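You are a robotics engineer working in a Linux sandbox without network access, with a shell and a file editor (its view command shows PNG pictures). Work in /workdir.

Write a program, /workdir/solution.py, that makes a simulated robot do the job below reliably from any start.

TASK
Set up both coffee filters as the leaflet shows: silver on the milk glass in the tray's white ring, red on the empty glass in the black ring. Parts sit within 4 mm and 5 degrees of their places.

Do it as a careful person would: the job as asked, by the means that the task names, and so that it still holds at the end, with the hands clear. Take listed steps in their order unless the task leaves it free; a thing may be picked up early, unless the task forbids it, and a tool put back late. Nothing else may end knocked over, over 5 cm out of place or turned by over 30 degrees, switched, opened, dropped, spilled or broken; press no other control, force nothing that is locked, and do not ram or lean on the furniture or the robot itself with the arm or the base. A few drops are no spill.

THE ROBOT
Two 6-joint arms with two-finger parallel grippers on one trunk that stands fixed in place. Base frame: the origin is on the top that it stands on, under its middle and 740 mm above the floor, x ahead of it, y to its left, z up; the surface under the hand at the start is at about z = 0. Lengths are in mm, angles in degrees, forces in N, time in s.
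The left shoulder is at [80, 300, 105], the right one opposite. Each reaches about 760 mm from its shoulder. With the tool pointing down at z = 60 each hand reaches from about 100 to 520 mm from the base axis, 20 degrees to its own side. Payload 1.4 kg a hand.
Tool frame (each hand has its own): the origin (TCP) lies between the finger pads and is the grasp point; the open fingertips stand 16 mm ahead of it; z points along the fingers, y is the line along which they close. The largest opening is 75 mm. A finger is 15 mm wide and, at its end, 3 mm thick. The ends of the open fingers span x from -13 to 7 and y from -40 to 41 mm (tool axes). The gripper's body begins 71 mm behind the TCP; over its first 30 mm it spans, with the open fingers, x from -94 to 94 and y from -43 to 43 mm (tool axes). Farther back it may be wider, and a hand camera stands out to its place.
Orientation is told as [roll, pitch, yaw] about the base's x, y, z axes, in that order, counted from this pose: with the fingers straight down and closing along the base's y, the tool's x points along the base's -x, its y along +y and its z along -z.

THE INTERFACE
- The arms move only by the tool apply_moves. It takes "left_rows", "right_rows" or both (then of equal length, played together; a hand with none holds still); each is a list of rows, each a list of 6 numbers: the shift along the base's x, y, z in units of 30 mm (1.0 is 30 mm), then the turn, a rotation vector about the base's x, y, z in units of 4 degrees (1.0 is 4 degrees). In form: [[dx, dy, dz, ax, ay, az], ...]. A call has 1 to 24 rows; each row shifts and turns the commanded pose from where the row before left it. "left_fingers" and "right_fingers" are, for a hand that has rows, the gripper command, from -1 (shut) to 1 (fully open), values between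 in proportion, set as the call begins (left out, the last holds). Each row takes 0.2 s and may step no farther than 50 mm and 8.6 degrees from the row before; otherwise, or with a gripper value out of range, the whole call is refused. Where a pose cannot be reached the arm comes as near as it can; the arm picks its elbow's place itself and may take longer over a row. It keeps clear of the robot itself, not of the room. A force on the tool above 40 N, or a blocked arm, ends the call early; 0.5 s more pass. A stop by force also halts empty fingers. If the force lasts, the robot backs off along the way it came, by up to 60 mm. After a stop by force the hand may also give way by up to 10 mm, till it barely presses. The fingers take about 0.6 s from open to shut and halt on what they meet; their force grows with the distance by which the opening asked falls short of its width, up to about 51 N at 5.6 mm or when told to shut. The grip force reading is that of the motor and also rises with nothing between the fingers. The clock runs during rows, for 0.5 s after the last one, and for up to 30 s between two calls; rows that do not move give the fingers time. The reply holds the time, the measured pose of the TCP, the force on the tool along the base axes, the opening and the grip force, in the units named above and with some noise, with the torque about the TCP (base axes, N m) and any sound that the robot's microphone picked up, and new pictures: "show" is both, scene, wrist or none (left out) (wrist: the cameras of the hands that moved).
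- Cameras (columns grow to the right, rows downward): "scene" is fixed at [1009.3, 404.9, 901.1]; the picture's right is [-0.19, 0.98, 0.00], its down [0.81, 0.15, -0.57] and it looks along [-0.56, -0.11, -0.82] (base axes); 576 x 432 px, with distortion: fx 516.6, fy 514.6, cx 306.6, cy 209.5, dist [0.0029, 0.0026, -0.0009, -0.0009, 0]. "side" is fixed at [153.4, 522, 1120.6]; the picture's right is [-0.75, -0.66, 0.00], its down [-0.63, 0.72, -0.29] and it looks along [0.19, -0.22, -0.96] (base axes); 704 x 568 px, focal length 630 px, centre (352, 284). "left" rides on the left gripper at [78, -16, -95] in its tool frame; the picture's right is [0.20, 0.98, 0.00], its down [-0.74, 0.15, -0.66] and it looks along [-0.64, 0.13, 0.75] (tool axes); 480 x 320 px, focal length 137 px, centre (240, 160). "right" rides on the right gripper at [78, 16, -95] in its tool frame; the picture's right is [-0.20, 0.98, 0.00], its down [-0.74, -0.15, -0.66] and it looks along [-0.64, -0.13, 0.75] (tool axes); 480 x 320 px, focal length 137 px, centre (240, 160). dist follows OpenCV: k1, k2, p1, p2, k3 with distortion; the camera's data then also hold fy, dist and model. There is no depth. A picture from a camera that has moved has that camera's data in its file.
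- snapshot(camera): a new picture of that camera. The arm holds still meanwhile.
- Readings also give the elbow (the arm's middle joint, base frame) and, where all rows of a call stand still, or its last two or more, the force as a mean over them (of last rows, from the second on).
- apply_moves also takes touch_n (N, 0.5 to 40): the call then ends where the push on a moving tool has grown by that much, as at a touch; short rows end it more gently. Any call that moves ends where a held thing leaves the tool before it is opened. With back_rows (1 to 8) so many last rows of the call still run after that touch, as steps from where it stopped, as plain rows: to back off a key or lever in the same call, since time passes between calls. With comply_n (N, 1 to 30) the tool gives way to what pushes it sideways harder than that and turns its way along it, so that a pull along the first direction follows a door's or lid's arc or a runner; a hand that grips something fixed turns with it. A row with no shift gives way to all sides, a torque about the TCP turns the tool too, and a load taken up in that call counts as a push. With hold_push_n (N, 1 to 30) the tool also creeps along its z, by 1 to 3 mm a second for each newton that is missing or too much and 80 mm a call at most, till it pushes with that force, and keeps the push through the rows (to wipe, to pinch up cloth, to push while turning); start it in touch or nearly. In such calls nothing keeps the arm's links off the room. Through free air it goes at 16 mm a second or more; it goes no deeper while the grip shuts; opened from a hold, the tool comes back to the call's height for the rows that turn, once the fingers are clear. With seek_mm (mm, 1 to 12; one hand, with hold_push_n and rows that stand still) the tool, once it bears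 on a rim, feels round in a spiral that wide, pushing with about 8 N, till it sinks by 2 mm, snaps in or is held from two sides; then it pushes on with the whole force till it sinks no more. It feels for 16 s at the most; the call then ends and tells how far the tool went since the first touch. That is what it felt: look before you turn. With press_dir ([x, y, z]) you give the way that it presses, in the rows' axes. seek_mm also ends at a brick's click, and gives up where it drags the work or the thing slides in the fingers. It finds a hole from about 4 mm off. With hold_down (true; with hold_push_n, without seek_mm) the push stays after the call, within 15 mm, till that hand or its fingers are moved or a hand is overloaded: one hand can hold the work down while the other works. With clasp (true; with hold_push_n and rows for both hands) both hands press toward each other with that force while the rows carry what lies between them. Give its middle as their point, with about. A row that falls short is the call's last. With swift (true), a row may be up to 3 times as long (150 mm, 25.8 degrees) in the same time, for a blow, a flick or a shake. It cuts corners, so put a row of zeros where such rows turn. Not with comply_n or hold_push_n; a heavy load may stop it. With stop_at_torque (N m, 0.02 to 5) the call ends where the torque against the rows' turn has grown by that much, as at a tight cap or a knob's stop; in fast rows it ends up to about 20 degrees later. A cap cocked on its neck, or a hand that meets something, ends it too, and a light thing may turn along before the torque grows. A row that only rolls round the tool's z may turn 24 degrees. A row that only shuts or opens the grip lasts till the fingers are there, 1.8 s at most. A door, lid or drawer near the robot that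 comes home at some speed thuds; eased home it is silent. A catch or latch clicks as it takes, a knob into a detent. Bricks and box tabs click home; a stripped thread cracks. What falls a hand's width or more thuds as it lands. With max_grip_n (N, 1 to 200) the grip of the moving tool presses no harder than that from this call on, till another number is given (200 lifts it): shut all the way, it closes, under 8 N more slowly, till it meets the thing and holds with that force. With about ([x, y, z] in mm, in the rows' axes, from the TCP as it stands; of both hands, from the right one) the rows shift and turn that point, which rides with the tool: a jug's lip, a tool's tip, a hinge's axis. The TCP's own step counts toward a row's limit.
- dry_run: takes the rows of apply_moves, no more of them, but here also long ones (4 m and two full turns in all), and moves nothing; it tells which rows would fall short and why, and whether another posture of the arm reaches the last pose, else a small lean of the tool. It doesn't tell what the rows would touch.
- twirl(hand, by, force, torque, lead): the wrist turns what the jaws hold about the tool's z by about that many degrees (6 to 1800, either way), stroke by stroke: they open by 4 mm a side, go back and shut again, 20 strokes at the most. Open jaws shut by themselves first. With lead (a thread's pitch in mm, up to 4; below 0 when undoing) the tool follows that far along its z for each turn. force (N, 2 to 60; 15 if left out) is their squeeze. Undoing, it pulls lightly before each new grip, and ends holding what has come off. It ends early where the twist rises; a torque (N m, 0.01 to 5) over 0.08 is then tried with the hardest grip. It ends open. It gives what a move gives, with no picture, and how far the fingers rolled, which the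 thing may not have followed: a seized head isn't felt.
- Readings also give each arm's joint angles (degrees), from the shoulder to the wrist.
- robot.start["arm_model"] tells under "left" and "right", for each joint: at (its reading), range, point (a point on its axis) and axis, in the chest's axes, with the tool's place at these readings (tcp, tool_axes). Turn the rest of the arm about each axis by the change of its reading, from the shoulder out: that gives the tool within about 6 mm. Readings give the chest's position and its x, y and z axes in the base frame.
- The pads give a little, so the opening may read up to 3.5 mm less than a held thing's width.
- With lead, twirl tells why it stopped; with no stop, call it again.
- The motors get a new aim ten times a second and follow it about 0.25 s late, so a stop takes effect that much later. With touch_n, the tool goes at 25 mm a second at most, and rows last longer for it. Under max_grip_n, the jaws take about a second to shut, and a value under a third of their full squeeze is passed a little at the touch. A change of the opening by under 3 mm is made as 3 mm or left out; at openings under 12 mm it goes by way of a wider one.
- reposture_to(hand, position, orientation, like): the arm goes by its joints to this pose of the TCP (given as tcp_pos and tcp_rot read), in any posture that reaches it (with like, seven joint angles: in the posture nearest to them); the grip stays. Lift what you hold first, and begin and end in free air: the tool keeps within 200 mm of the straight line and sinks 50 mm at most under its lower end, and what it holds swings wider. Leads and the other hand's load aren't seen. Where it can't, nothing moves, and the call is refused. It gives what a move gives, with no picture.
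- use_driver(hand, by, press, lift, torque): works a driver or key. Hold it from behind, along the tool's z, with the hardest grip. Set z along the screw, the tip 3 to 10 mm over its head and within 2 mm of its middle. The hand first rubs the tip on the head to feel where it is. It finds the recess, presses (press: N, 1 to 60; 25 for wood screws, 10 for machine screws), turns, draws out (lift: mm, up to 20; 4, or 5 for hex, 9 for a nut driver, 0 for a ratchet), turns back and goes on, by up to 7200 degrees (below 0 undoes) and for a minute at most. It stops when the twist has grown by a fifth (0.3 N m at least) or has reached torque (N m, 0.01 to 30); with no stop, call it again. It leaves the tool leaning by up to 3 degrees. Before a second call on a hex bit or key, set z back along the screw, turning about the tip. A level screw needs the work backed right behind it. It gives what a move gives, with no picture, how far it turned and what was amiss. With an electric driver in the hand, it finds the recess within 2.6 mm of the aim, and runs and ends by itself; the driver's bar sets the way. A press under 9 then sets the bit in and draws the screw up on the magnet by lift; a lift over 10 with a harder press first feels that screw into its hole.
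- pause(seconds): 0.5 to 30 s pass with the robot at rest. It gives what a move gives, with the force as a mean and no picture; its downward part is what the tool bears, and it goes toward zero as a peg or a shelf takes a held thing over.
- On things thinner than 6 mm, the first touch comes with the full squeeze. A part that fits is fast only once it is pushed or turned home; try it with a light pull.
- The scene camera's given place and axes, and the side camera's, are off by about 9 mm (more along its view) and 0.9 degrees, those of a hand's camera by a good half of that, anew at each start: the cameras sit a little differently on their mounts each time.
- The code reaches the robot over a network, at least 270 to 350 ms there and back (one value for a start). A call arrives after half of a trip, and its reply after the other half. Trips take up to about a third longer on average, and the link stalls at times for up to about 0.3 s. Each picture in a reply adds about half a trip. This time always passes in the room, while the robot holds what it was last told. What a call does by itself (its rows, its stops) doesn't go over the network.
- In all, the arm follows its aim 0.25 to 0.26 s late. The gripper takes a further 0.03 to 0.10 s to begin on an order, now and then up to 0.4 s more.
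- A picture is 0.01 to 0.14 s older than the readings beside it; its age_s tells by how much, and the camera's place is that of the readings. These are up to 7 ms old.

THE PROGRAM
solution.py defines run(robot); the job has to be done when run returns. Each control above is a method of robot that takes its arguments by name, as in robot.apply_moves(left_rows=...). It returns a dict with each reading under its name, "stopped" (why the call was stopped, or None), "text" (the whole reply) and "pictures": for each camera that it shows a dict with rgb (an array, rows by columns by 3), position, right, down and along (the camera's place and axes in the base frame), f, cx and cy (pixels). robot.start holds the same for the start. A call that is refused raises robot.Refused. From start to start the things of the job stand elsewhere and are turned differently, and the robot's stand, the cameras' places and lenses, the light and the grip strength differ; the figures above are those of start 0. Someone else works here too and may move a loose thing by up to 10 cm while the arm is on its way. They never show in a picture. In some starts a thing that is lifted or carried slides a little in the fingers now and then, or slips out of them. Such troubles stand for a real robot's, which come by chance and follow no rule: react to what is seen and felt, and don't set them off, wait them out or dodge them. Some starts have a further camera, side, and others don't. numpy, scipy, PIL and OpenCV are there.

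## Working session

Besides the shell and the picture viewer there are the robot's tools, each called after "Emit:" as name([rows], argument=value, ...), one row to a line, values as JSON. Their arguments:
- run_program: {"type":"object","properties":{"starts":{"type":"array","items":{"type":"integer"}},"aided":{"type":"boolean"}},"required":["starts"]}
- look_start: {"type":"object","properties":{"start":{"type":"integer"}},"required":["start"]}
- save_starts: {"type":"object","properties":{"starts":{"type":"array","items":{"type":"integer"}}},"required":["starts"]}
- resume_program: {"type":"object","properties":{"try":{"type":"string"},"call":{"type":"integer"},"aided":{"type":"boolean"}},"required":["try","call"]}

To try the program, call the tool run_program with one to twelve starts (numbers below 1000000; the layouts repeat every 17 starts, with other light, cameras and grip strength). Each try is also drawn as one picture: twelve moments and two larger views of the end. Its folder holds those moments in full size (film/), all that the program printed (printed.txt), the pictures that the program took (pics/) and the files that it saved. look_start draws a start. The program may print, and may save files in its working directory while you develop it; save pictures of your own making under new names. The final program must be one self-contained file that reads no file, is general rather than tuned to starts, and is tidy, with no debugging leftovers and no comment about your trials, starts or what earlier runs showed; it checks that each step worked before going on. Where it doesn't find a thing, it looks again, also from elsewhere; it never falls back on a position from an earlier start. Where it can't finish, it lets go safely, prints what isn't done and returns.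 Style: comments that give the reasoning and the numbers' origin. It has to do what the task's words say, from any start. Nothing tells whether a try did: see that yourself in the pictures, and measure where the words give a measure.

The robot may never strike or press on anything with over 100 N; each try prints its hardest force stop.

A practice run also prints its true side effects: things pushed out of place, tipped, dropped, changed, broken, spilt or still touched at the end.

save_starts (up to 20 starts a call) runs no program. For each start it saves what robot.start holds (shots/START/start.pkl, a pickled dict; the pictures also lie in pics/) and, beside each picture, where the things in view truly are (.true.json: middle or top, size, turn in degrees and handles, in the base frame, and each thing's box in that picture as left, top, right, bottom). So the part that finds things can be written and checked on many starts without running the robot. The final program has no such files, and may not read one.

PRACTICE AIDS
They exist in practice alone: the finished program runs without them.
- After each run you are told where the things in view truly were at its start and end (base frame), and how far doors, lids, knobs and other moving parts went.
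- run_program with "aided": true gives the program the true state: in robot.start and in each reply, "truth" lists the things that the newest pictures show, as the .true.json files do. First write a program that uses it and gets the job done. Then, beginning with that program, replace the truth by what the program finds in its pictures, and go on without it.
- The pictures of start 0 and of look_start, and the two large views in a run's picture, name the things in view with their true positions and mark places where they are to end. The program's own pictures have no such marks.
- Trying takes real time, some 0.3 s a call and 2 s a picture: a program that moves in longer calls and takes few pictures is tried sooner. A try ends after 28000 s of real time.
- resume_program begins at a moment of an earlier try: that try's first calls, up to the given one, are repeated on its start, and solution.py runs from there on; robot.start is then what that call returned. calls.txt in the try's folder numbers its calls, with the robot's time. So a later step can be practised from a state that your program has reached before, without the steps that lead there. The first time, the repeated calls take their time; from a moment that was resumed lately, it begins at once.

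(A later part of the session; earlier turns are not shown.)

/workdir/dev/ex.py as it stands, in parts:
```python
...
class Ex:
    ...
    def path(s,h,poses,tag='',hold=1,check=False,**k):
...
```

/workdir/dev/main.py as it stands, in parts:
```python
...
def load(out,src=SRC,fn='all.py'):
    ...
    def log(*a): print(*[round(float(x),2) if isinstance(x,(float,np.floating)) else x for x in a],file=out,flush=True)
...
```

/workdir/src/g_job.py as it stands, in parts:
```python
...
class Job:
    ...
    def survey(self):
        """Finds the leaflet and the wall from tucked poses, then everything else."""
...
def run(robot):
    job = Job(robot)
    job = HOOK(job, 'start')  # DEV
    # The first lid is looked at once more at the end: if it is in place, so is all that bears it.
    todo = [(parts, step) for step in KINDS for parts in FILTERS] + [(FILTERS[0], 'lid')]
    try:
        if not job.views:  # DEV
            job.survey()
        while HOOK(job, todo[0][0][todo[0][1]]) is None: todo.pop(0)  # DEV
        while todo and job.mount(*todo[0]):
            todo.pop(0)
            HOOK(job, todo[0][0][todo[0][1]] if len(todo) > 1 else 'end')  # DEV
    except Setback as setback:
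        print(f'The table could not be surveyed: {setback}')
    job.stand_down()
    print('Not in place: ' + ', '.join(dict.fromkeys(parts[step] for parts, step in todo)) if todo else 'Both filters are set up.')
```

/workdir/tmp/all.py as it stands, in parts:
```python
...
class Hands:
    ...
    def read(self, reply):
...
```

```bash
cd /workdir; cat dev/main.py dev/o.sh dev/show.py dev/lib.py solution.py; ls runs; ls runs/013_start2 | head -40
```

```text
"""dev entry: runs src sections with logging, records all calls, saves checkpoints.
resume: write 'RUN tag' into /workdir/tmp/resume (consumed only when robot.start time > 0)"""
import glob,pickle,time,traceback,sys,types,os,copyreg
SRC=''.join(open(f).read() for f in sorted(glob.glob('/workdir/src/[a-z]_*.py')))
def load(out,src=SRC,fn='all.py'):
    import numpy as np
    np.set_printoptions(precision=2,suppress=True,linewidth=250,legacy='1.25')
    def log(*a): print(*[round(float(x),2) if isinstance(x,(float,np.floating)) else x for x in a],file=out,flush=True)
    m=sys.modules['sol']=types.ModuleType('sol');G=m.__dict__
    G.update(log=log,MOVES=[],SHOTS=[],HOOK=lambda job,tag:job);open(fn,'w').write(src);exec(compile(src,fn,'exec'),G)
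    G['View'].__getstate__=lambda s:{k:v for k,v in s.__dict__.items() if k not in('tint','image','edges','open')}
    G['Hands'].__getstate__=lambda s:{k:v for k,v in s.__dict__.items() if k!='robot'}
    G['Mark'].__getstate__=lambda s:{k:v for k,v in s.__dict__.items() if k!='shape'}
    def mark(s,d): s.__dict__.update(d);s.shape=G['SHAPES'][s.name]
    G['Mark'].__setstate__=mark
    return G
def restore(run,tag):
    n,job=pickle.load(open(glob.glob(f'/workdir/runs/{run}*')[0]+f'/ck_{tag}.pkl','rb'))
    for v in job.views:v.place().develop(v.arm.table)
    return job
class Rec:
    def __init__(s,r): s._r=r;s.start=r.start;s.Refused=r.Refused;s.calls=[('start',{},r.start)];s.before=0
    def __getattr__(s,n):
        def f(**k):
            r=getattr(s._r,n)(**k);s.calls.append((n,k,r));return r
        return f
def dump(G):
    pickle.dump(G['MOVES'],open('moves.pkl','wb'))
    S=[];W=[]
    for tag,v,n,place,axis,mask in G['SHOTS']:
        F=G['frame_about'](axis);P,_=G['SHAPES'][n].outline((v.eye-place)@F,48)
        S.append((tag,n,v.rgb,mask>.5,v.pixels(place+P@F.T)));W.append((tag,v,n,place,axis))
    pickle.dump(S,open('shots.pkl','wb'));pickle.dump(W,open('views.pkl','wb'))
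def run(robot):
    out=open('out.txt','w');G=load(out);r=Rec(robot);t=time.process_time();wait=[None]
    def hook(job,tag):
        tag=tag.replace(' ','_')
        if tag=='start':
            if robot.start['time_s']>0:
                run,wait[0]=open('/workdir/tmp/resume').read().split()[:2];job=restore(run,wait[0]);job.hands.robot=r
                if os.path.exists('/workdir/tmp/patch.py'):exec(open('/workdir/tmp/patch.py').read(),dict(G,job=job))
            return job
        if wait[0] not in(None,tag):return None
        wait[0]=None;pickle.dump((len(r.calls)-1,job),open(f'ck_{tag}.pkl','wb'));G['log']('CK',tag,'call',len(r.calls)-1);return job
    G['HOOK']=hook
    try: G['run'](r)
    except Exception: traceback.print_exc(file=out);print(traceback.format_exc()[-400:])
    finally:
        print('cpu',time.process_time()-t,file=out,flush=True);pickle.dump(r.calls,open('calls.pkl','wb'));dump(G)
#!/bin/bash
# dev/o.sh RUN [from-pattern [to-pattern]] : log without motion lines
f=$(ls -d /workdir/runs/$1*|head -1)/out.txt
if [ -n "$2" ]; then sed -n "/$2/,/${3:-zzzz}/p" $f; else cat $f; fi | grep -v "^   [a-z]" | sed -E 's/array//g; s/([0-9]\.[0-9][0-9])[0-9]+/\1/g' | tr -s ' ' | cut -c1-200
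"""python3 dev/show.py RUN i j k | a:b   -> tmp/m.png with crops of the logged shots"""
import sys,pickle,glob,cv2,numpy as np
run=glob.glob(f'/workdir/runs/{sys.argv[1]}*')[0];S=pickle.load(open(run+'/shots.pkl','rb'))
if len(sys.argv)==2: print(' '.join(f'{i}:{t[0][:2]}-{t[1].split()[0][0]}{t[1].split()[1][:2]}' for i,t in enumerate(S)));sys.exit()
I=[]
for a in sys.argv[2:]: I+=list(range(*map(int,a.split(':')))) if ':' in a else [int(a)]
ims=[];k=3 if len(I)<=9 else 2
for i in I:
    if i>=len(S):break
    tag,n,rgb,mask,u=S[i];im=rgb[:,:,::-1].copy();im[~mask]=im[~mask]*.75+np.uint8([50,0,0])
    c=np.clip(np.median(u,0),[75,65],[405,255]).astype(int);o=c-[75,65]
    im=cv2.resize(im[o[1]:o[1]+130,o[0]:o[0]+150],None,fx=k,fy=k,interpolation=cv2.INTER_CUBIC)
    for a in (u-o+.5)*k-.5:cv2.circle(im,(int(a[0]*16),int(a[1]*16)),8,(0,255,255),-1,cv2.LINE_AA,shift=4)
    im=im[::-1,::-1].copy();cv2.putText(im,f'{i} {tag} {n}',(4,14),0,.45,(255,0,255),1,cv2.LINE_AA);ims.append(im)
cols=3 if k==3 else 5;ims+=[0*ims[0]]*(-len(ims)%cols);cv2.imwrite('/workdir/tmp/m.png',np.vstack([np.hstack(ims[i:i+cols]) for i in range(0,len(ims),cols)]))
import glob,sys,pickle,time
exec(compile(''.join(open(f).read() for f in sorted(glob.glob('/workdir/src/[a-z]_*.py'))),'/workdir/tmp/all.py','exec'))
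open('/workdir/tmp/all.py','w').write(''.join(open(f).read() for f in sorted(glob.glob('/workdir/src/[a-z]_*.py'))))
np.set_printoptions(precision=2,suppress=True,linewidth=200)
def rpy(r): return turn(2,r[2])@turn(1,r[1])@turn(0,r[0])@DOWN
def truth_places(truth):
    O={}
    for t in truth:
        n=t['name'].replace(' filter','');c=np.array(t['centre'][:2]+[0.])
        if n=='coffee tray':
            u=turn(2,t['yaw'])[:,0];O['white ring']=c-u*62+UP*TRAY_FLOOR;O['black ring']=c+u*62+UP*TRAY_FLOOR
        elif n!='leaflet':O[n]=c
    return O
def old_views(run):
    L=pickle.load(open(f'/workdir/runs/{run}/log.pkl','rb'));arms={h:Arm(h) for h in SIDE};V=[];T={}
    for tag,k,r in L:
        for t in r.get('truth',[]) or []:T.setdefault(t['name'],t)
        if tag!='view' or r.get('stopped'):continue
        for h,p in r.get('pictures',{}).items():
            a=arms[h];a.q=inverse(a.side,np.array(r[h+'_tcp_pos']),rpy(r[h+'_tcp_rot']));a.aim=inverse(a.side,*k['cmd'][h]);a.width=r[h+'_width']
            V.append(View(a,p))
    for a in arms.values():
        a.table=np.median([v.table_tint() for v in V if v.arm is a],axis=0)
    return arms,[v.develop(v.arm.table) for v in V],T
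def draw(v,items,scale=2,mask=True):
    im=v.rgb[:,:,::-1].copy()
    if mask: im[v.open<.5]=im[v.open<.5]//2+np.uint8([60,0,0])
    im=cv2.resize(im,None,fx=scale,fy=scale,interpolation=cv2.INTER_CUBIC);lab=[]
    for n,place,axis,text in items:
        F=frame_about(axis);P,_=SHAPES[n].outline((v.eye-place)@F,48);u=(v.pixels(place+P@F.T)+.5)*scale-.5
        for a in u.clip(-999,9999):cv2.circle(im,(int(a[0]*16),int(a[1]*16)),8,(0,255,255),-1,cv2.LINE_AA,shift=4)
        lab.append((u.mean(0),text))
    im=im[::-1,::-1].copy()
    for u,t in lab:cv2.putText(im,t,(int(im.shape[1]-u[0]),int(im.shape[0]-u[1]+25)),0,.4,(255,0,255),1,cv2.LINE_AA)
    return im
def sheet(ims,cols,fn='/workdir/tmp/m.png'):
    ims=list(ims)+[0*ims[0]]*(-len(ims)%cols);cv2.imwrite(fn,np.vstack([np.hstack(ims[i:i+cols]) for i in range(0,len(ims),cols)]))
def align(A,B):
    "2-D rigid map A->B"
    A=np.array(A)[:,:2];B=np.array(B)[:,:2];w=np.ones(len(A))
    for _ in range(10):
        a=np.average(A,0,w);b=np.average(B,0,w);H=((A-a)*w[:,None]).T@(B-b);t=np.arctan2(H[0,1]-H[1,0],H[0,0]+H[1,1]);R=turn(2,np.degrees(t))
        f=lambda X:(np.asarray(X,float)-np.r_[a,0])@R.T+np.r_[b,0]
        w=1/(1+(norm(f(np.c_[A,0*w])[:,:2]-B)/3)**2)
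    return f
def calibrated(s):
    arms,V,T=old_views(f'006_start{s}');e,M,kept=pickle.load(open(f'/workdir/tmp/cal{s}.pkl','rb'));O=truth_places(T.values())
    for h in arms:arms[h].errors=e[h]
    for v,k in zip(V,kept):v.place();v.kept=k
    return arms,V,T,M,align([O[n] for n in M],list(M.values()))
def lines(im,v,polys,scale,col=(0,255,255)):
    for P in polys:
        P=np.array(P,float);P=np.vstack([np.linspace(a,b,12) for a,b in zip(P,np.roll(P,-1,0))]);P=P[(P-v.eye)@v.lens[2]>10]
        u=np.array(im.shape[1::-1])-(v.pixels(P)+.5)*scale
        for a in u.clip(-999,9999):cv2.circle(im,(int(a[0]*16),int(a[1]*16)),12,col,-1,cv2.LINE_AA,shift=4)
    return im
import sys; sys.path.insert(0,'/workdir/dev')
from main import run
002_start0
003_start14
003_start6
004_start14
004_start6
004_start9
005_start6
006_start0
006_start1
006_start2
006_start3
006_start4
006_start5
006_start6
006_start7
006_start8
007_start6
008_start6
008_start7
009_start6
010_start6
011_start6
011_start7
012_start7
012_start9
013_start0
013_start1
013_start15
013_start2
013_start4
all.py
calls.pkl
calls.txt
ck_empty_glass.pkl
ck_milk_glass.pkl
ck_red_chamber.pkl
ck_red_saucer.pkl
ck_silver_chamber.pkl
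ck_silver_saucer.pkl
ck_silver_tamper.pkl
film
film.png
moves.pkl
out.txt
pics
printed.txt
shots.pkl
solution.py
views.pkl
```

```bash
cd /workdir; python3 - <<'E'
import re
p='src/g_job.py';s=open(p).read()
s=s.replace("""    try:
        if not job.views:  # DEV
            job.survey()
""","""    if job.views: job.survey = lambda: None  # DEV
    try:
        job.survey()
""")
open(p,'w').write(s)
E
cat > dev/build.py <<'E'
"""python3 dev/build.py [out] : final single file from src sections"""
import glob,sys,re
src=''.join(open(f).read() for f in sorted(glob.glob('/workdir/src/[a-z]_*.py')))
src=''.join(l for l in src.splitlines(True) if not l.rstrip().endswith('# DEV'))
out=sys.argv[1] if len(sys.argv)>1 else '/workdir/tmp/final.py'
compile(src,out,'exec');open(out,'w').write(src)
print(out,len(src.splitlines()),'lines; longest',max(map(len,src.splitlines())),[w for w in('log(\'','SHOTS','MOVES','HOOK','DEV') if w in src])
E
cat > dev/stub.sh <<'E'
#!/bin/bash
printf "import sys; sys.path.insert(0,'/workdir/dev')\nfrom main import run\n" > /workdir/solution.py
E
chmod +x dev/stub.sh; python3 dev/build.py; python3 -m pyflakes tmp/final.py 2>&1 | head
dev/o.sh 013_start2 "MOUNT silver tamper" | head -30; grep -n "glide" runs/013_start2/out.txt | tail -12
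```

```text
/workdir/tmp/final.py 1539 lines; longest 148 []
python3.13: No module named pyflakes
MOUNT silver tamper 745.0 right tilt 67.5 32 gap 21.0 109.25 [-0.62 78.5 22.98 9.69 84.68 27.69]
 locate silver tamper [ 801.43 -265.93 -0.01] [ 3.46 -1.53 -1.63] 0.88 1.0 -> [ 0.14 -0.68 -0.19]
 no silver tamper score 0.08 shown 1.0 dist 128.31
 locate silver tamper [ 801.45 -265.94 -0.01] None
SETBACK silver tamper 760.2 the silver tamper does not show between the fingers
MOUNT silver tamper 762.9 right tilt 67.5 32 gap 12.25 111.09 [ 4.35 76.35 27.07 8.9 107.72 37.56]
SETBACK silver tamper 762.9 a move was refused: row 1 steps farther than a row can; nothing moved
MOUNT silver tamper 762.9 right tilt 67.5 32 gap 12.25 111.09 [ 4.35 76.35 27.07 8.9 107.72 37.56]
SETBACK silver tamper 762.9 a move was refused: row 1 steps farther than a row can; nothing moved
MOUNT silver tamper 762.9 right tilt 67.5 32 gap 12.25 111.09 [ 4.35 76.35 27.07 8.9 107.72 37.56]
SETBACK silver tamper 762.9 a move was refused: row 1 steps farther than a row can; nothing moved
MOUNT silver tamper 762.9 right tilt 67.5 32 gap 12.25 111.09 [ 4.35 76.35 27.07 8.9 107.72 37.56]
SETBACK silver tamper 762.9 a move was refused: row 1 steps farther than a row can; nothing moved
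MOUNT silver tamper 762.9 right tilt 67.5 32 gap 12.25 111.09 [ 4.35 76.35 27.07 8.9 107.72 37.56]
SETBACK silver tamper 762.9 a move was refused: row 1 steps farther than a row can; nothing moved
MOUNT silver tamper 762.9 right tilt 67.5 32 gap 12.25 111.09 [ 4.35 76.35 27.07 8.9 107.72 37.56]
SETBACK silver tamper 762.9 a move was refused: row 1 steps farther than a row can; nothing moved
MOUNT silver tamper 762.9 right tilt 67.5 32 gap 12.25 111.09 [ 4.35 76.35 27.07 8.9 107.72 37.56]
SETBACK silver tamper 762.9 a move was refused: row 1 steps farther than a row can; nothing moved
MOUNT silver tamper 762.9 right tilt 67.5 32 gap 12.25 111.09 [ 4.35 76.35 27.07 8.9 107.72 37.56]
SETBACK silver tamper 762.9 a move was refused: row 1 steps farther than a row can; nothing moved
MOUNT silver tamper 762.9 right tilt 67.5 32 gap 12.25 111.09 [ 4.35 76.35 27.07 8.9 107.72 37.56]
SETBACK silver tamper 762.9 a move was refused: row 1 steps farther than a row can; nothing moved
MOUNT silver tamper 762.9 right tilt 67.5 32 gap 12.25 111.09 [ 4.35 76.35 27.07 8.9 107.72 37.56]
SETBACK silver tamper 762.9 a move was refused: row 1 steps farther than a row can; nothing moved
MOUNT silver tamper 762.9 right tilt 67.5 32 gap 12.25 111.09 [ 4.35 76.35 27.07 8.9 107.72 37.56]
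SETBACK silver tamper 762.9 a move was refused: row 1 steps farther than a row can; nothing moved
MOUNT silver tamper 762.9 right tilt 67.5 32 gap 12.25 111.09 [ 4.35 76.35 27.07 8.9 107.72 37.56]
SETBACK silver tamper 762.9 a move was refused: row 1 steps farther than a row can; nothing moved
MOUNT silver tamper 762.9 right tilt 67.5 32 gap 12.25 111.09 [ 4.35 76.35 27.07 8.9 107.72 37.56]
358:   glide right 18 miss [-0.11 -0.12  0.19  0.05 -0.05  0.05] mm [-0.79 -0.73 -0.22]
359:   glide right 18 miss [-0.03  0.17 -0.12  0.6   0.39 -0.2 ] mm [-1.42 -1.43 -1.26]
369:   glide right 15 miss [ 0.07  0.15 -0.63 -0.04  0.11  0.15] mm [2.06 0.51 2.68]
370:   glide right 16 miss [ 0.18  0.3  -0.86  0.57 -0.08 -0.05] mm [0.74 2.39 1.21]
372:   glide right 5 miss [ 0.02  4.27 -7.6   4.34 -0.18  0.36] mm [-0.    1.05 -8.29]
376:   glide right 4 miss [ 0.04 -3.82  2.26 -2.57 -0.    0.06] mm [ 2.38  0.53 39.56]
447:   glide right 14 miss [ 0.14  0.65 -1.31  0.69  0.26  0.03] mm [1.25 0.66 0.33]
448:   glide right 13 miss [ 0.12  0.23 -0.57  0.22 -0.01  0.02] mm [1.17 0.68 1.19]
449:   glide right 13 miss [ 0.21  0.08 -0.26 -0.11  0.08 -0.03] mm [1.5  0.19 1.38]
450:   glide right 12 miss [ 0.37  0.08  0.08 -0.23  0.03  0.29] mm [ 2.01  0.01 -0.29]
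452:   glide left 3 miss [ 0.12 -0.22  0.03 -0.03  0.31  0.05] mm [-0.62 -0.4   0.79]
454:   glide right 3 miss [ 0.33 -0.05 -0.03 -0.2   0.01  0.06] mm [1.6 0.2 0.8]
```

```bash
cd /workdir; dev/o.sh 013_start4 | head -150
```

```text
survey 26 [566. 42. 38.5] (([0.7 , 0.71, 0. ]), 596.67) {'red chamber': 0.92, 'red tamper': 0.92, 'white ring': 0.91, 'silver tamper': 0.9, 'red lid': 0.88, 'silver chamber': 0.87, 'black ring': 0.87,
CK milk_glass call 43
BASE white ring [ 376.22 -256.36 9.11] 3
MOUNT milk glass 241.1 right tilt 70 0 gap 28.2 108.92 [-23.37 71.42 31.82 6.27 93.32 -2.87]
 locate milk glass [ 730.28 -601.56 -0.01] None
SETBACK milk glass 257.7 the milk glass is not where it was
SEARCH milk glass [ 730.28 -601.56 -0. ] 4 {'milk glass': (([ 731.77, -603.2 , 0.16]), 0.61)}
MOUNT milk glass 284.5 right tilt 70 0 gap 28.71 108.89 [-23.47 72.58 29.31 7.4 93.31 -2.9 ]
 locate milk glass [ 731.19 -603.51 0.16] [ 2.16 -2.01 0.35] 0.64 1.0 -> [ 0.49 -0.99 0.43]
 no milk glass score 0.12 shown 0.95 dist 125.08
 locate milk glass [ 731.09 -603.58 0.16] None
SETBACK milk glass 295.4 the milk glass does not show between the fingers
MOUNT milk glass 298.4 right tilt 70 0 gap 28.7 112.89 [-23.5 72.41 29.61 7.25 93.31 -2.92]
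 locate milk glass [ 731.01 -603.32 0.17] [-1.32 1.16 0.05] 0.62 0.9 -> [-0.23 0.51 -0.15]
 locate milk glass [ 730.56 -602.68 0.18] [0.26 1.15 0.49] 0.62 0.94 -> [0.12 1.21 0.41]
 lowered [ 1.16 -0.99 -1.07]
 shut 56.4
 held [ 4.57 -0.8 1.78] bias [-0.17 -0.11 0.5 ] 0.72 0.72
SETBACK milk glass 319.0 a move was refused: row 1 steps farther than a row can; nothing moved
STAGE milk glass [ 325. -500. 0.] 44.11 [-48.78 -18.37 158.73 -25.77 63.32 -16.36]
 match [0 0] [0.54 0.61 0.52]
 match [0 0] [0.52 0.61 0.54]
 lowered [-0.02 -0.86 2.09]
MOUNT milk glass 377.6 right tilt 10 0 gap 74.65 1.03 [-36.04 14.24 100.47 55.01 93.73 -2.06]
 locate milk glass [ 324.4 -500.64 0.27] [-0.12 0.51 0.46] 0.8 1.0 -> [ 0.08 0.28 -0. ]
 locate milk glass [ 324.47 -500.71 0.31] [-0.33 0.39 -1.01] 0.67 0.95 -> [-0.8 0.91 -0.2 ]
 lowered [ 1.03 -0.04 -0.06]
 shut 55.2
 held [ 0.22 -0.51 0.02] bias [-0.65 -0.15 0.96] 0.64 0.68
 match [0 0] [0.7 0.76 0.67]
 match [0 0] [0.59 0.64 0.6 ]
 locate white ring [ 375.56 -256.37 8.7 ] [-0.65 -1.27 3.41] 0.96 0.53 -> [ 0.75 -1.37 0.11]
 match [0 0] [0.59 0.65 0.59]
 lowered [-0.21 0.03 0.03]
 lowered [-0.32 1.17 1.02]
 inspect [ 0.86 -0.61 2.33] [0.18 0.09] 0.67 0.98 156.18
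 inspect [ 1.79 -0.31 1.4 ] [-0.15 -0.15] 0.66 1.0 136.8
 inspect [ 0.68 -0.84 1.56] [-0.15 0.2 ] 0.74 1.0 149.19
 inspect [ 1.46 -0.99 1.11] [ 0.06 -0.05] 0.72 1.0 127.26
PLACED milk glass base [ 1.61 -0.7 ] high 0.78 lean 0.05 4 True
RING [ 1.68 -0.56] 
CK empty_glass call 147
MOUNT empty glass 494.8 right tilt 10 0 gap 75.83 1.68 [ 49.11 -1.05 117.35 53.08 91.72 -2.33]
 locate empty glass [ 230.45 -106.86 0.02] [-0.19 -0.95 1.98] 0.76 1.0 -> [ 0.76 -0.17 0.14]
 locate empty glass [ 230.47 -106.86 0.07] [-0.33 -1.05 1.66] 0.75 0.93 -> [ 0.76 -0.17 0.25]
 lowered [-0.28 0.66 0.99]
 shut 55.5
 held [ 3.69 -0.6 0.8 ] bias [-1.35 -0.33 2.18] 0.77 0.62
 match [0 0] [0.68 0.73 0.69]
 match [0 0] [0.61 0.68 0.66]
 locate black ring [ 258.72 -298.77 8.87] [ 0.16 -1.22 0.56] 0.85 0.53 -> [ 0.34 -1.23 0.03]
 match [0 0] [0.62 0.67 0.64]
 lowered [0.11 0.38 0.01]
 lowered [-2.56 -0.1 0.69]
 inspect [-1.53 -0.94 0.56] [-1.25 0.03] 0.73 1.0 151.02
 inspect [-0.58 -1.05 1.02] [ 0.08 -0.93] 0.86 1.0 132.48
 inspect [-0.8 -0.32 0.92] [ 0.57 -0.5 ] 0.73 1.0 139.72
 inspect [ 0.17 -1.68 1.52] [-0.09 0.57] 0.84 1.0 153.93
PLACED empty glass base [-0.2 -1.04] high -0.51 lean 0.24 4 True
RING [-0.23 -0.85] 
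CK silver_saucer call 185
MOUNT silver saucer 589.1 right tilt 10 0 gap 39.34 1.59 [76.19 42.57 64.74 61.15 91.42 -2.39]
 locate silver saucer [170.28 135.37 -0.09] [-0.47 -1.71 3.17] 0.63 1.0 -> [ 0.24 -0. 0.15]
 locate silver saucer [170.26 135.18 -0.14] [ 0.94 0.16 -1.37] 0.66 0.98 -> [ 0.51 -0.75 -0.15]
 lowered [ 0.1 -0.89 0.48]
 shut 57.0
 held [-1. -0.32 0.77] bias [-0.92 -0.23 1.48] 0.69 0.74
 match [0 0] [0.74 0.89 0.75]
 match [0 0] [0.55 0.62 0.57]
 locate milk glass [ 376.66 -256.16 9.37] [-12.38 1.56 1.76] 0.62 0.85 -> [-11.84 1.5 0.05]
 match [0 0] [0.51 0.58 0.54]
 lowered [0.12 0.13 5.49]
SETBACK silver saucer 638.2 the silver saucer has not gone into the milk glass
STAGE silver saucer [ 325. -500. 0.] 41.15 [-36.67 16.66 106.24 47.28 92.63 -1.86]
 match [0 0] [0.52 0.58 0.57]
 match [0 0] [0.54 0.6 0.58]
 lowered [-2.61 3.18 -0.21]
BASE milk glass [ 377.08 -256.68 8.93] 3
MOUNT silver saucer 715.3 right tilt 10 0 gap 42.02 1.69 [-35.84 16.14 107.08 46.55 93.71 -2.16]
 locate silver saucer [ 324.23 -498.09 0.19] [ 0.78 -0.49 -1.18] 0.8 1.0 -> [ 0.28 0.05 -0.03]
 locate silver saucer [ 324.31 -498.05 0.2 ] [ 0.67 -0.2 -0.7 ] 0.82 0.96 -> [ 0.28 0.21 -0.05]
 lowered [ 0.67 -0.64 0.55]
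 shut 56.7
 held [ 0.33 -0.17 0.48] bias [ 0.52 0.12 -0.91] 0.82 0.74
 match [0 0] [0.75 0.89 0.73]
 match [0 0] [0.45 0.49 0.48]
 locate milk glass [ 377.31 -256.99 8.9 ] [ 3.6 -0.67 -6.98] 0.61 0.8 -> [ 0.97 -1.16 -0.21]
 match [0 0] [0.46 0.49 0.47]
 lowered [-0.18 0.31 0.73]
 inspect [-0.22 -0.61 0.84] [-0.21 -0.15] 0.74 1.0 149.72
 inspect [-0.39 -0.66 0.72] [-0. -0.31] 0.66 1.0 150.1
 inspect [-0.36 -0.27 0.45] [-0.59 -0.04] 0.71 1.0 154.53
 inspect [ 0.34 -1.26 -0.06] [-0.61 1.79] 0.77 0.97 163.42
PLACED silver saucer base [ 0.25 -0.47] high -0.62 lean 0.41 4 True
RING [ 2.21 -1.86] AMISS
MOUNT silver saucer 781.8 right tilt 10 0 gap 59.83 1.56 [ 7.63 11.19 94.01 65.3 95.86 16.75]
 locate silver saucer [ 377.42 -257.69 83.84] [-0.01 -0.29 -0.09] 0.7 1.0 -> [-0.06 -0.26 0. ]
 locate silver saucer [ 377.38 -257.79 83.92] [-0.06 -0.41 0.01] 0.77 0.96 -> [-0.06 -0.39 0.01]
 lowered [-0.6 0.15 0.47]
 shut 57.4
 held [-1.29 -0.47 0.69] bias [ 0.7 0.18 -1.16] 0.77 0.74
 match [0 0] [0.68 0.84 0.69]
 match [0 0] [0.42 0.48 0.46]
 locate milk glass [ 377.57 -257.21 8.88] [ 2.71 -0.55 -5.24] 0.59 0.8 -> [ 0.68 -0.91 -0.16]
 match [0 0] [0.47 0.52 0.5 ]
 lowered [-0.54 0.64 0.84]
 inspect [-0.77 -0.89 0.61] [ 0.05 -0.36] 0.75 1.0 150.26
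 inspect [-0.91 0.22 0.54] [-0.4 -0.07] 0.73 1.0 138.15
 inspect [-1.03 -0.59 0.23] [0.13 0.96] 0.84 1.0 147.92
 inspect [-1.03 -0.43 -0.71] [0.22 0.8 ] 0.76 1.0 150.8
PLACED silver saucer base [-0.77 -0.48] high -0.2 lean 0.38 4 True
RING [ 1.45 -1.89] 
CK red_saucer call 274
MOUNT red saucer 846.9 right tilt 15 0 gap 38.78 3.1 [-32.18 50.94 52.49 61.18 93.65 -2.33]
 no red saucer score 0.29 shown 1.0 dist 191.69
 locate red saucer [ 479.17 -572.96 -0.75] None
SETBACK red saucer 860.6 the red saucer is not where it was
SEARCH red saucer [ 479.17 -572.96 -0. ] 4 {'red saucer': (([ 479.7 , -572.28, -0.11]), 0.86)}
MOUNT red saucer 886.3 right tilt 15 0 gap 40.62 3.05 [-32.12 50.87 52.5 61.24 93.63 -2.33]
 no red saucer score 0.29 shown 1.0 dist 191.32
 locate red saucer [ 479.45 -572.43 -0.11] None
SETBACK red saucer 894.1 the red saucer is not where it was
SEARCH red saucer [ 479.45 -572.43 -0. ] 4 {'red saucer': (([ 479.25, -572.1 , -0. ]), 0.85)}
MOUNT red saucer 919.4 right tilt 15 0 gap 40.94 3.05 [-32.13 50.69 52.8 61.11 93.62 -2.32]
 no red saucer score 0.29 shown 1.0 dist 188.92
 locate red saucer [ 479.02 -572.21 -0. ] None
SETBACK red saucer 927.4 the red saucer is not where it was
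SEARCH red saucer [ 479.02 -572.21 -0. ] 4 {'red saucer': (([ 478.95, -572.66, 0.08]), 0.85)}
MOUNT red saucer 953.8 right tilt 15 0 gap 41.18 3.04 [-32.2 50.69 52.79 61.12 93.62 -2.32]
 no red saucer score 0.34 shown 1.0 dist 189.42
 locate red saucer [ 478.7 -572.81 0.08] None
SETBACK red saucer 962.7 the red saucer is not where it was
SEARCH red saucer [ 478.7 -572.81 0. ] 4 {'red saucer': (([ 479.31, -571.98, 0.12]), 0.86)}
MOUNT red saucer 982.3 right tilt 15 0 gap 41.31 3.04 [-32.11 50.66 52.83 61.11 93.62 -2.32]
 no red saucer score 0.3 shown 1.0 dist 190.13
 locate red saucer [ 479.06 -572.12 0.12] None
SETBACK red saucer 990.9 the red saucer is not where it was
SEARCH red saucer [ 479.06 -572.12 0. ] 4 {'red saucer': (([ 479.17, -573.09, -0.18]), 0.86)}
MOUNT red saucer 1016.2 right tilt 15 0 gap 40.39 3.06 [-32.24 50.81 52.61 61.17 93.6 -2.33]
 no red saucer score 0.28 shown 1.0 dist 193.15
 locate red saucer [ 478.92 -573.23 -0.18] None
SETBACK red saucer 1025.1 the red saucer is not where it was
SEARCH red saucer [ 478.92 -573.23 -0. ] 4 {'red saucer': (([ 479.16, -572.67, -0.03]), 0.86)}
MOUNT red saucer 1051.8 right tilt 15 0 gap 40.85 3.05 [-32.19 50.72 52.76 61.11 93.6 -2.33]
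 no red saucer score 0.3 shown 1.0 dist 191.87
 locate red saucer [ 478.91 -572.81 -0.03] None
SETBACK red saucer 1059.0 the red saucer is not where it was
SEARCH red saucer [ 478.91 -572.81 -0. ] 4 {'red saucer': (([ 479.18, -572.45, 0.09]), 0.87)}
MOUNT red saucer 1081.5 right tilt 15 0 gap 41.21 3.04 [-32.17 50.68 52.8 61.13 93.6 -2.33]
 no red saucer score 0.29 shown 1.0 dist 193.35
```

```bash
cd /workdir; python3 dev/show.py 013_start4 0 2 3 4 28 29 52 53 54
```

```text
(no output)
```

View /workdir/tmp/m.png

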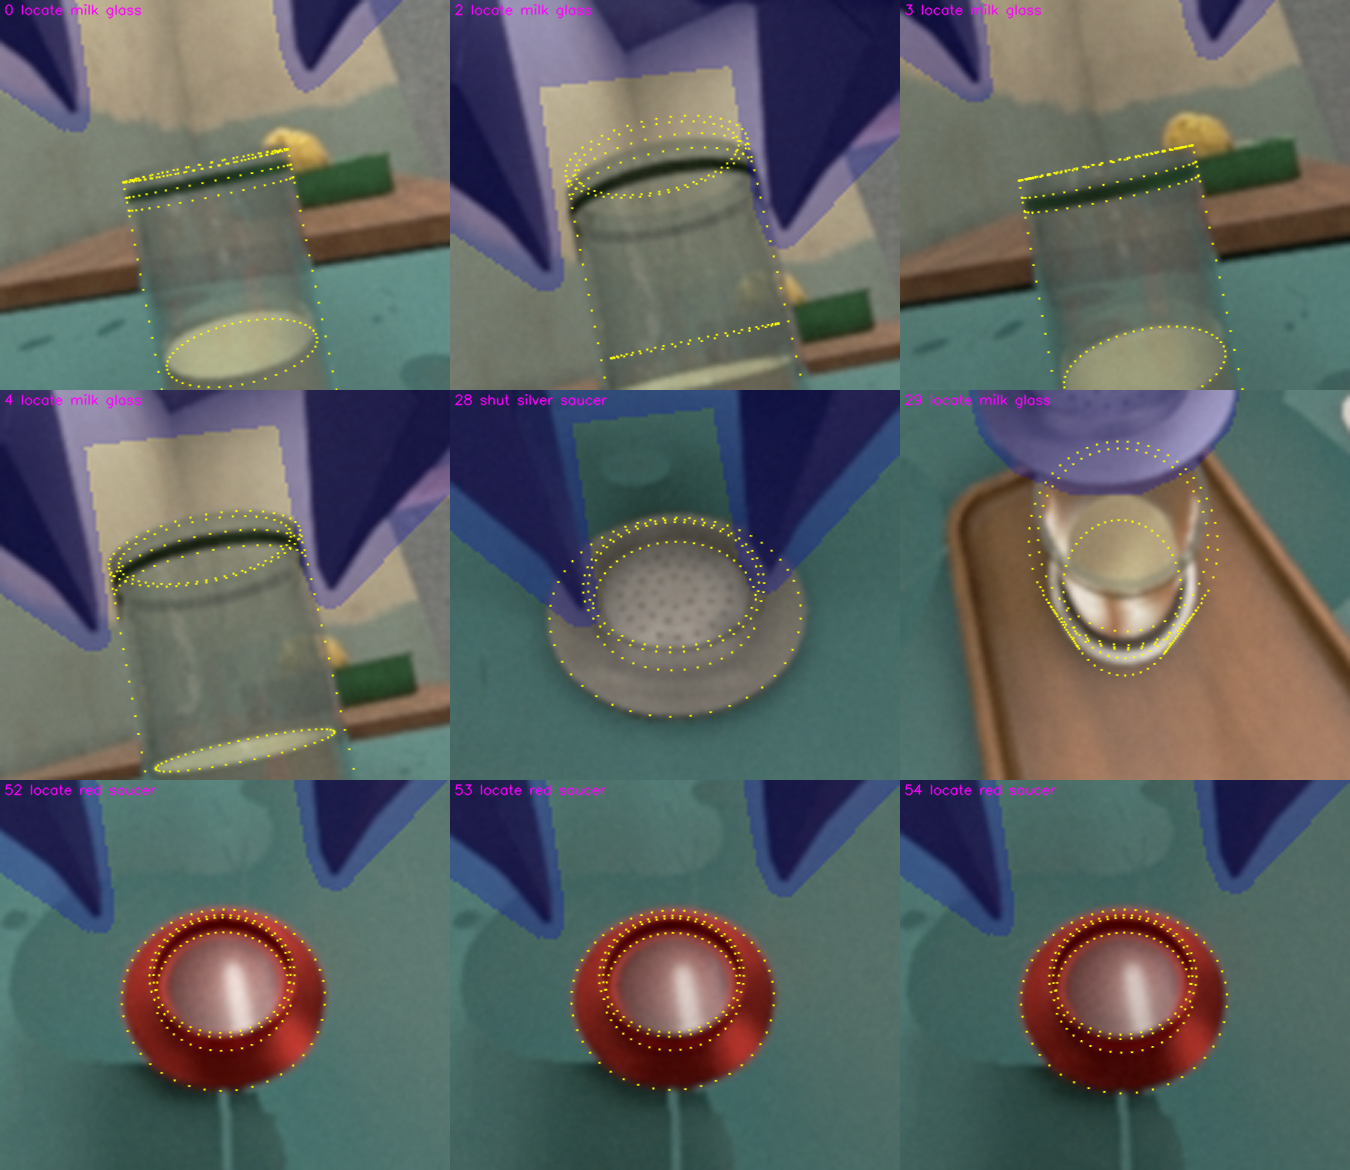

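```bash
cd /workdir; cat > tmp/a.py <<'E'
import pickle,numpy as np,sys
np.set_printoptions(precision=2,suppress=True,linewidth=200)
M=pickle.load(open('/workdir/runs/013_start2/moves.pkl','rb'))
for m in M:
    if 752<m[0]<764: print(m[0],m[1],'from',m[3],'\n  aims0',m[4][0],'\n  aims-2',m[4][-2],'\n  aims-1',m[4][-1],'\n  got',m[5],m[6])
C=pickle.load(open('/workdir/runs/013_start2/calls.pkl','rb'))
for n,k,r in C:
    if 758<r['time_s']<764: print(r['text'][:260].replace('\n',' | '))
E
python3 tmp/a.py; dev/o.sh 013_start0 "MOUNT silver lid" | head -24; python3 dev/show.py 013_start0 | tr ' ' '\n' | tail -22 | tr '\n' ' '; python3 dev/show.py 013_start2 | tr ' ' '\n' | tail -5 | tr '\n' ' '
```

```text
755.7 right from [  1.72  36.41  60.1   41.89  69.91 -21.22] 
  aims0 [  1.38  38.01  58.71  40.4   70.97 -19.8 ] 
  aims-2 [-1.28 61.86 47.42  1.03 85.26 28.5 ] 
  aims-1 [-0.77 59.91 48.54  2.2  84.44 27.89] 
  got [-0.78 60.53 47.9   2.79 84.29 27.51] [0.0, 0.3, 0.4]
757.5 right from [-0.78 60.53 47.9   2.79 84.29 27.51] 
  aims0 [-0.77 59.91 48.54  2.2  84.44 27.89] 
  aims-2 [-0.77 59.91 48.54  2.2  84.44 27.89] 
  aims-1 [-0.77 59.91 48.54  2.2  84.44 27.89] 
  got [-0.84 60.52 47.9   2.79 84.21 27.51] [-1.8, 0.7, -1.2]
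760.2 right from [-0.84 60.52 47.9   2.79 84.21 27.51] 
  aims0 [-0.13 63.8  44.25  4.59 85.15 28.48] 
  aims-2 [-0.01 79.69 21.71 10.8  85.5  28.6 ] 
  aims-1 [-0.53 77.66 22.8   9.6  84.67 27.98] 
  got [-0.69 82.28 15.39 13.99 84.42 28.01] [-0.7, 0.4, -0.9]
762.9 right from [-0.69 82.28 15.39 13.99 84.42 28.01] 
  aims0 [-0.51 79.41 15.24 13.9  84.5  28.34] 
  aims-2 [-0.51 76.68 15.24 13.9  84.5  28.34] 
  aims-1 [-0.51 78.68 15.24 13.9  84.5  28.34] 
  got [-0.65 75.25 17.65 11.42 84.42 28.07] [-0.5, -0.5, 1.7]
time_s: 760.2 | left_tcp_pos: [184.9, 515.8, 290.9] | left_tcp_rot: [-0.1, -40.2, 60.1] | left_contact_force: [-0.1, -0.7, 0.0] | left_wrist_torque: [-0.01, 0.02, 0.04] | left_width: 8.3 | left_finger_force: 0.1 | left_joint angles: [-60.1, -20.9, 0.0, 87.9, 72.8, 89.9, 0.0
time_s: 762.9 | left_tcp_pos: [184.9, 515.8, 290.9] | left_tcp_rot: [-0.1, -40.2, 60.1] | left_contact_force: [0.1, 0.1, 0.3] | left_wrist_torque: [0.01, 0.0, 0.0] | left_width: 8.3 | left_finger_force: 0.1 | left_joint angles: [-60.1, -20.9, 0.0, 87.9, 72.8, 89.9, 0.0] | lef
MOUNT silver lid 1097.4 left tilt 40 0 gap 48.94 5.46 [-18.71 58.93 43.78 40.58 88.91 1.81]
 locate silver lid [646.28 501.68 0.14] [-0.33 -0.75 1.05] 0.88 1.0 -> [ 0.79 -0.21 0.22]
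 locate silver lid [646.2 501.78 0.15] [-0.83 0.91 0.56] 0.86 1.0 -> [-0.15 1.24 0.23]
 lowered [-0.01 -0.37 -3.45]
 shut 13.6
 held [-3.25 0.02 -2.01] bias [ 0.68 -0.2 -1.38] 0.9 0.74
 match [0 0] [0.73 0.87 0.76]
 match [0 0] [0.49 0.55 0.5 ]
 locate silver chamber [401.87 431.04 92.65] [-1.56 -1.02 1.52] 0.8 1.0 -> [-0.6 0.16 0.11]
 match [0 1] [0.35 0.41 0.38]
 track silver lid w 13.6 [-0.15 6.99 1.06] lean [-0.11 16.81 0.09] 0.78 0.68 -> [-1.16 -0.59 7.29]
SETBACK silver lid 1136.5 the silver lid has shifted in the hand
SETBACK silver lid 1138.9 there is no room to set the silver lid down
SETBACK silver lid 1138.9 there is no room to set the silver lid down
SETBACK silver lid 1138.9 there is no room to set the silver lid down
SETBACK silver lid 1138.9 there is no room to set the silver lid down
SETBACK silver lid 1138.9 there is no room to set the silver lid down
SETBACK silver lid 1138.9 there is no room to set the silver lid down
SETBACK silver lid 1138.9 there is no room to set the silver lid down
SETBACK silver lid 1138.9 there is no room to set the silver lid down
SETBACK silver lid 1138.9 there is no room to set the silver lid down
SETBACK silver lid 1138.9 there is no room to set the silver lid down
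SETBACK silver lid 1138.9 there is no room to set the silver lid down
SETBACK silver lid 1138.9 there is no room to set the silver lid down
72:in-sta 73:in-sta 74:lo-rta 75:lo-rta 76:sh-rta 77:lo-rta 78:lo-rta 79:sh-rta 80:tr-rta 81:lo-rch 82:en-rch 83:do-rch 84:in-rta 85:in-rta 86:in-rta 87:in-rta 88:lo-sli 89:lo-sli 90:sh-sli 91:lo-sch 92:en-sch 93:tr-sli 57:in-rch 58:in-rch 59:in-rch 60:lo-sta 61:lo-sta 
```

```bash
cd /workdir; python3 dev/show.py 013_start0 88:94; cp tmp/m.png tmp/m0.png; python3 dev/show.py 013_start2 60 61; cp tmp/m.png tmp/m1.png; python3 -c "
import cv2,numpy as np
cv2.imwrite('/workdir/tmp/m.png',np.vstack([cv2.imread('/workdir/tmp/m0.png'),cv2.imread('/workdir/tmp/m1.png')]))"; sed -n '/MOUNT silver lid/,/shifted/p' runs/013_start0/out.txt | grep "^   " | cut -c1-150
```

```text
   route left 2
   glide left 13 miss [-0.16  0.42 -1.05  0.68  0.02 -0.12] mm [1.14 1.44 1.94]
   glide left 15 miss [-0.26  0.04 -0.35  0.08 -0.13 -0.07] mm [0.02 2.49 1.66]
   glide left 5 miss [-0.08  0.03 -0.76  0.28  0.12  0.24] mm [1.27 1.52 4.04]
   pulse [0.43 0.26] did [-0.03  0.1  -0.23  0.38  0.25  0.04]
   pulse [ 0.26 -0.09] did [-0.01  0.03 -0.07  0.22 -0.14  0.04]
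   glide left 3 miss [ 0.    0.02 -0.39  0.21  0.01 -0.03] mm [0.56 0.19 1.82]
   glide left 3 miss [0.02 0.15 0.12 0.02 0.01 0.01] mm [-0.58 -0.46 -2.26]
   glide left 3 miss [ 0.1   0.58 -0.5   0.26  0.04  0.03] mm [ 0.38 -0.88 -3.25]
   glide left 5 miss [-0.05  1.13 -2.35  1.39 -0.23 -0.34] mm [1.62 0.69 0.86]
   route left 2
   glide left 15 miss [ 0.23 -0.09  0.13  0.22  0.11  0.13] mm [-0.84 -1.58 -0.51]
   glide left 4 miss [ 0.01  0.12 -0.27  0.21 -0.08  0.06] mm [ 0.31 -0.25  0.47]
   glide left 4 miss [-0.11  0.2  -0.15  0.14  0.03  0.27] mm [ 0.1   0.58 -0.48]
```

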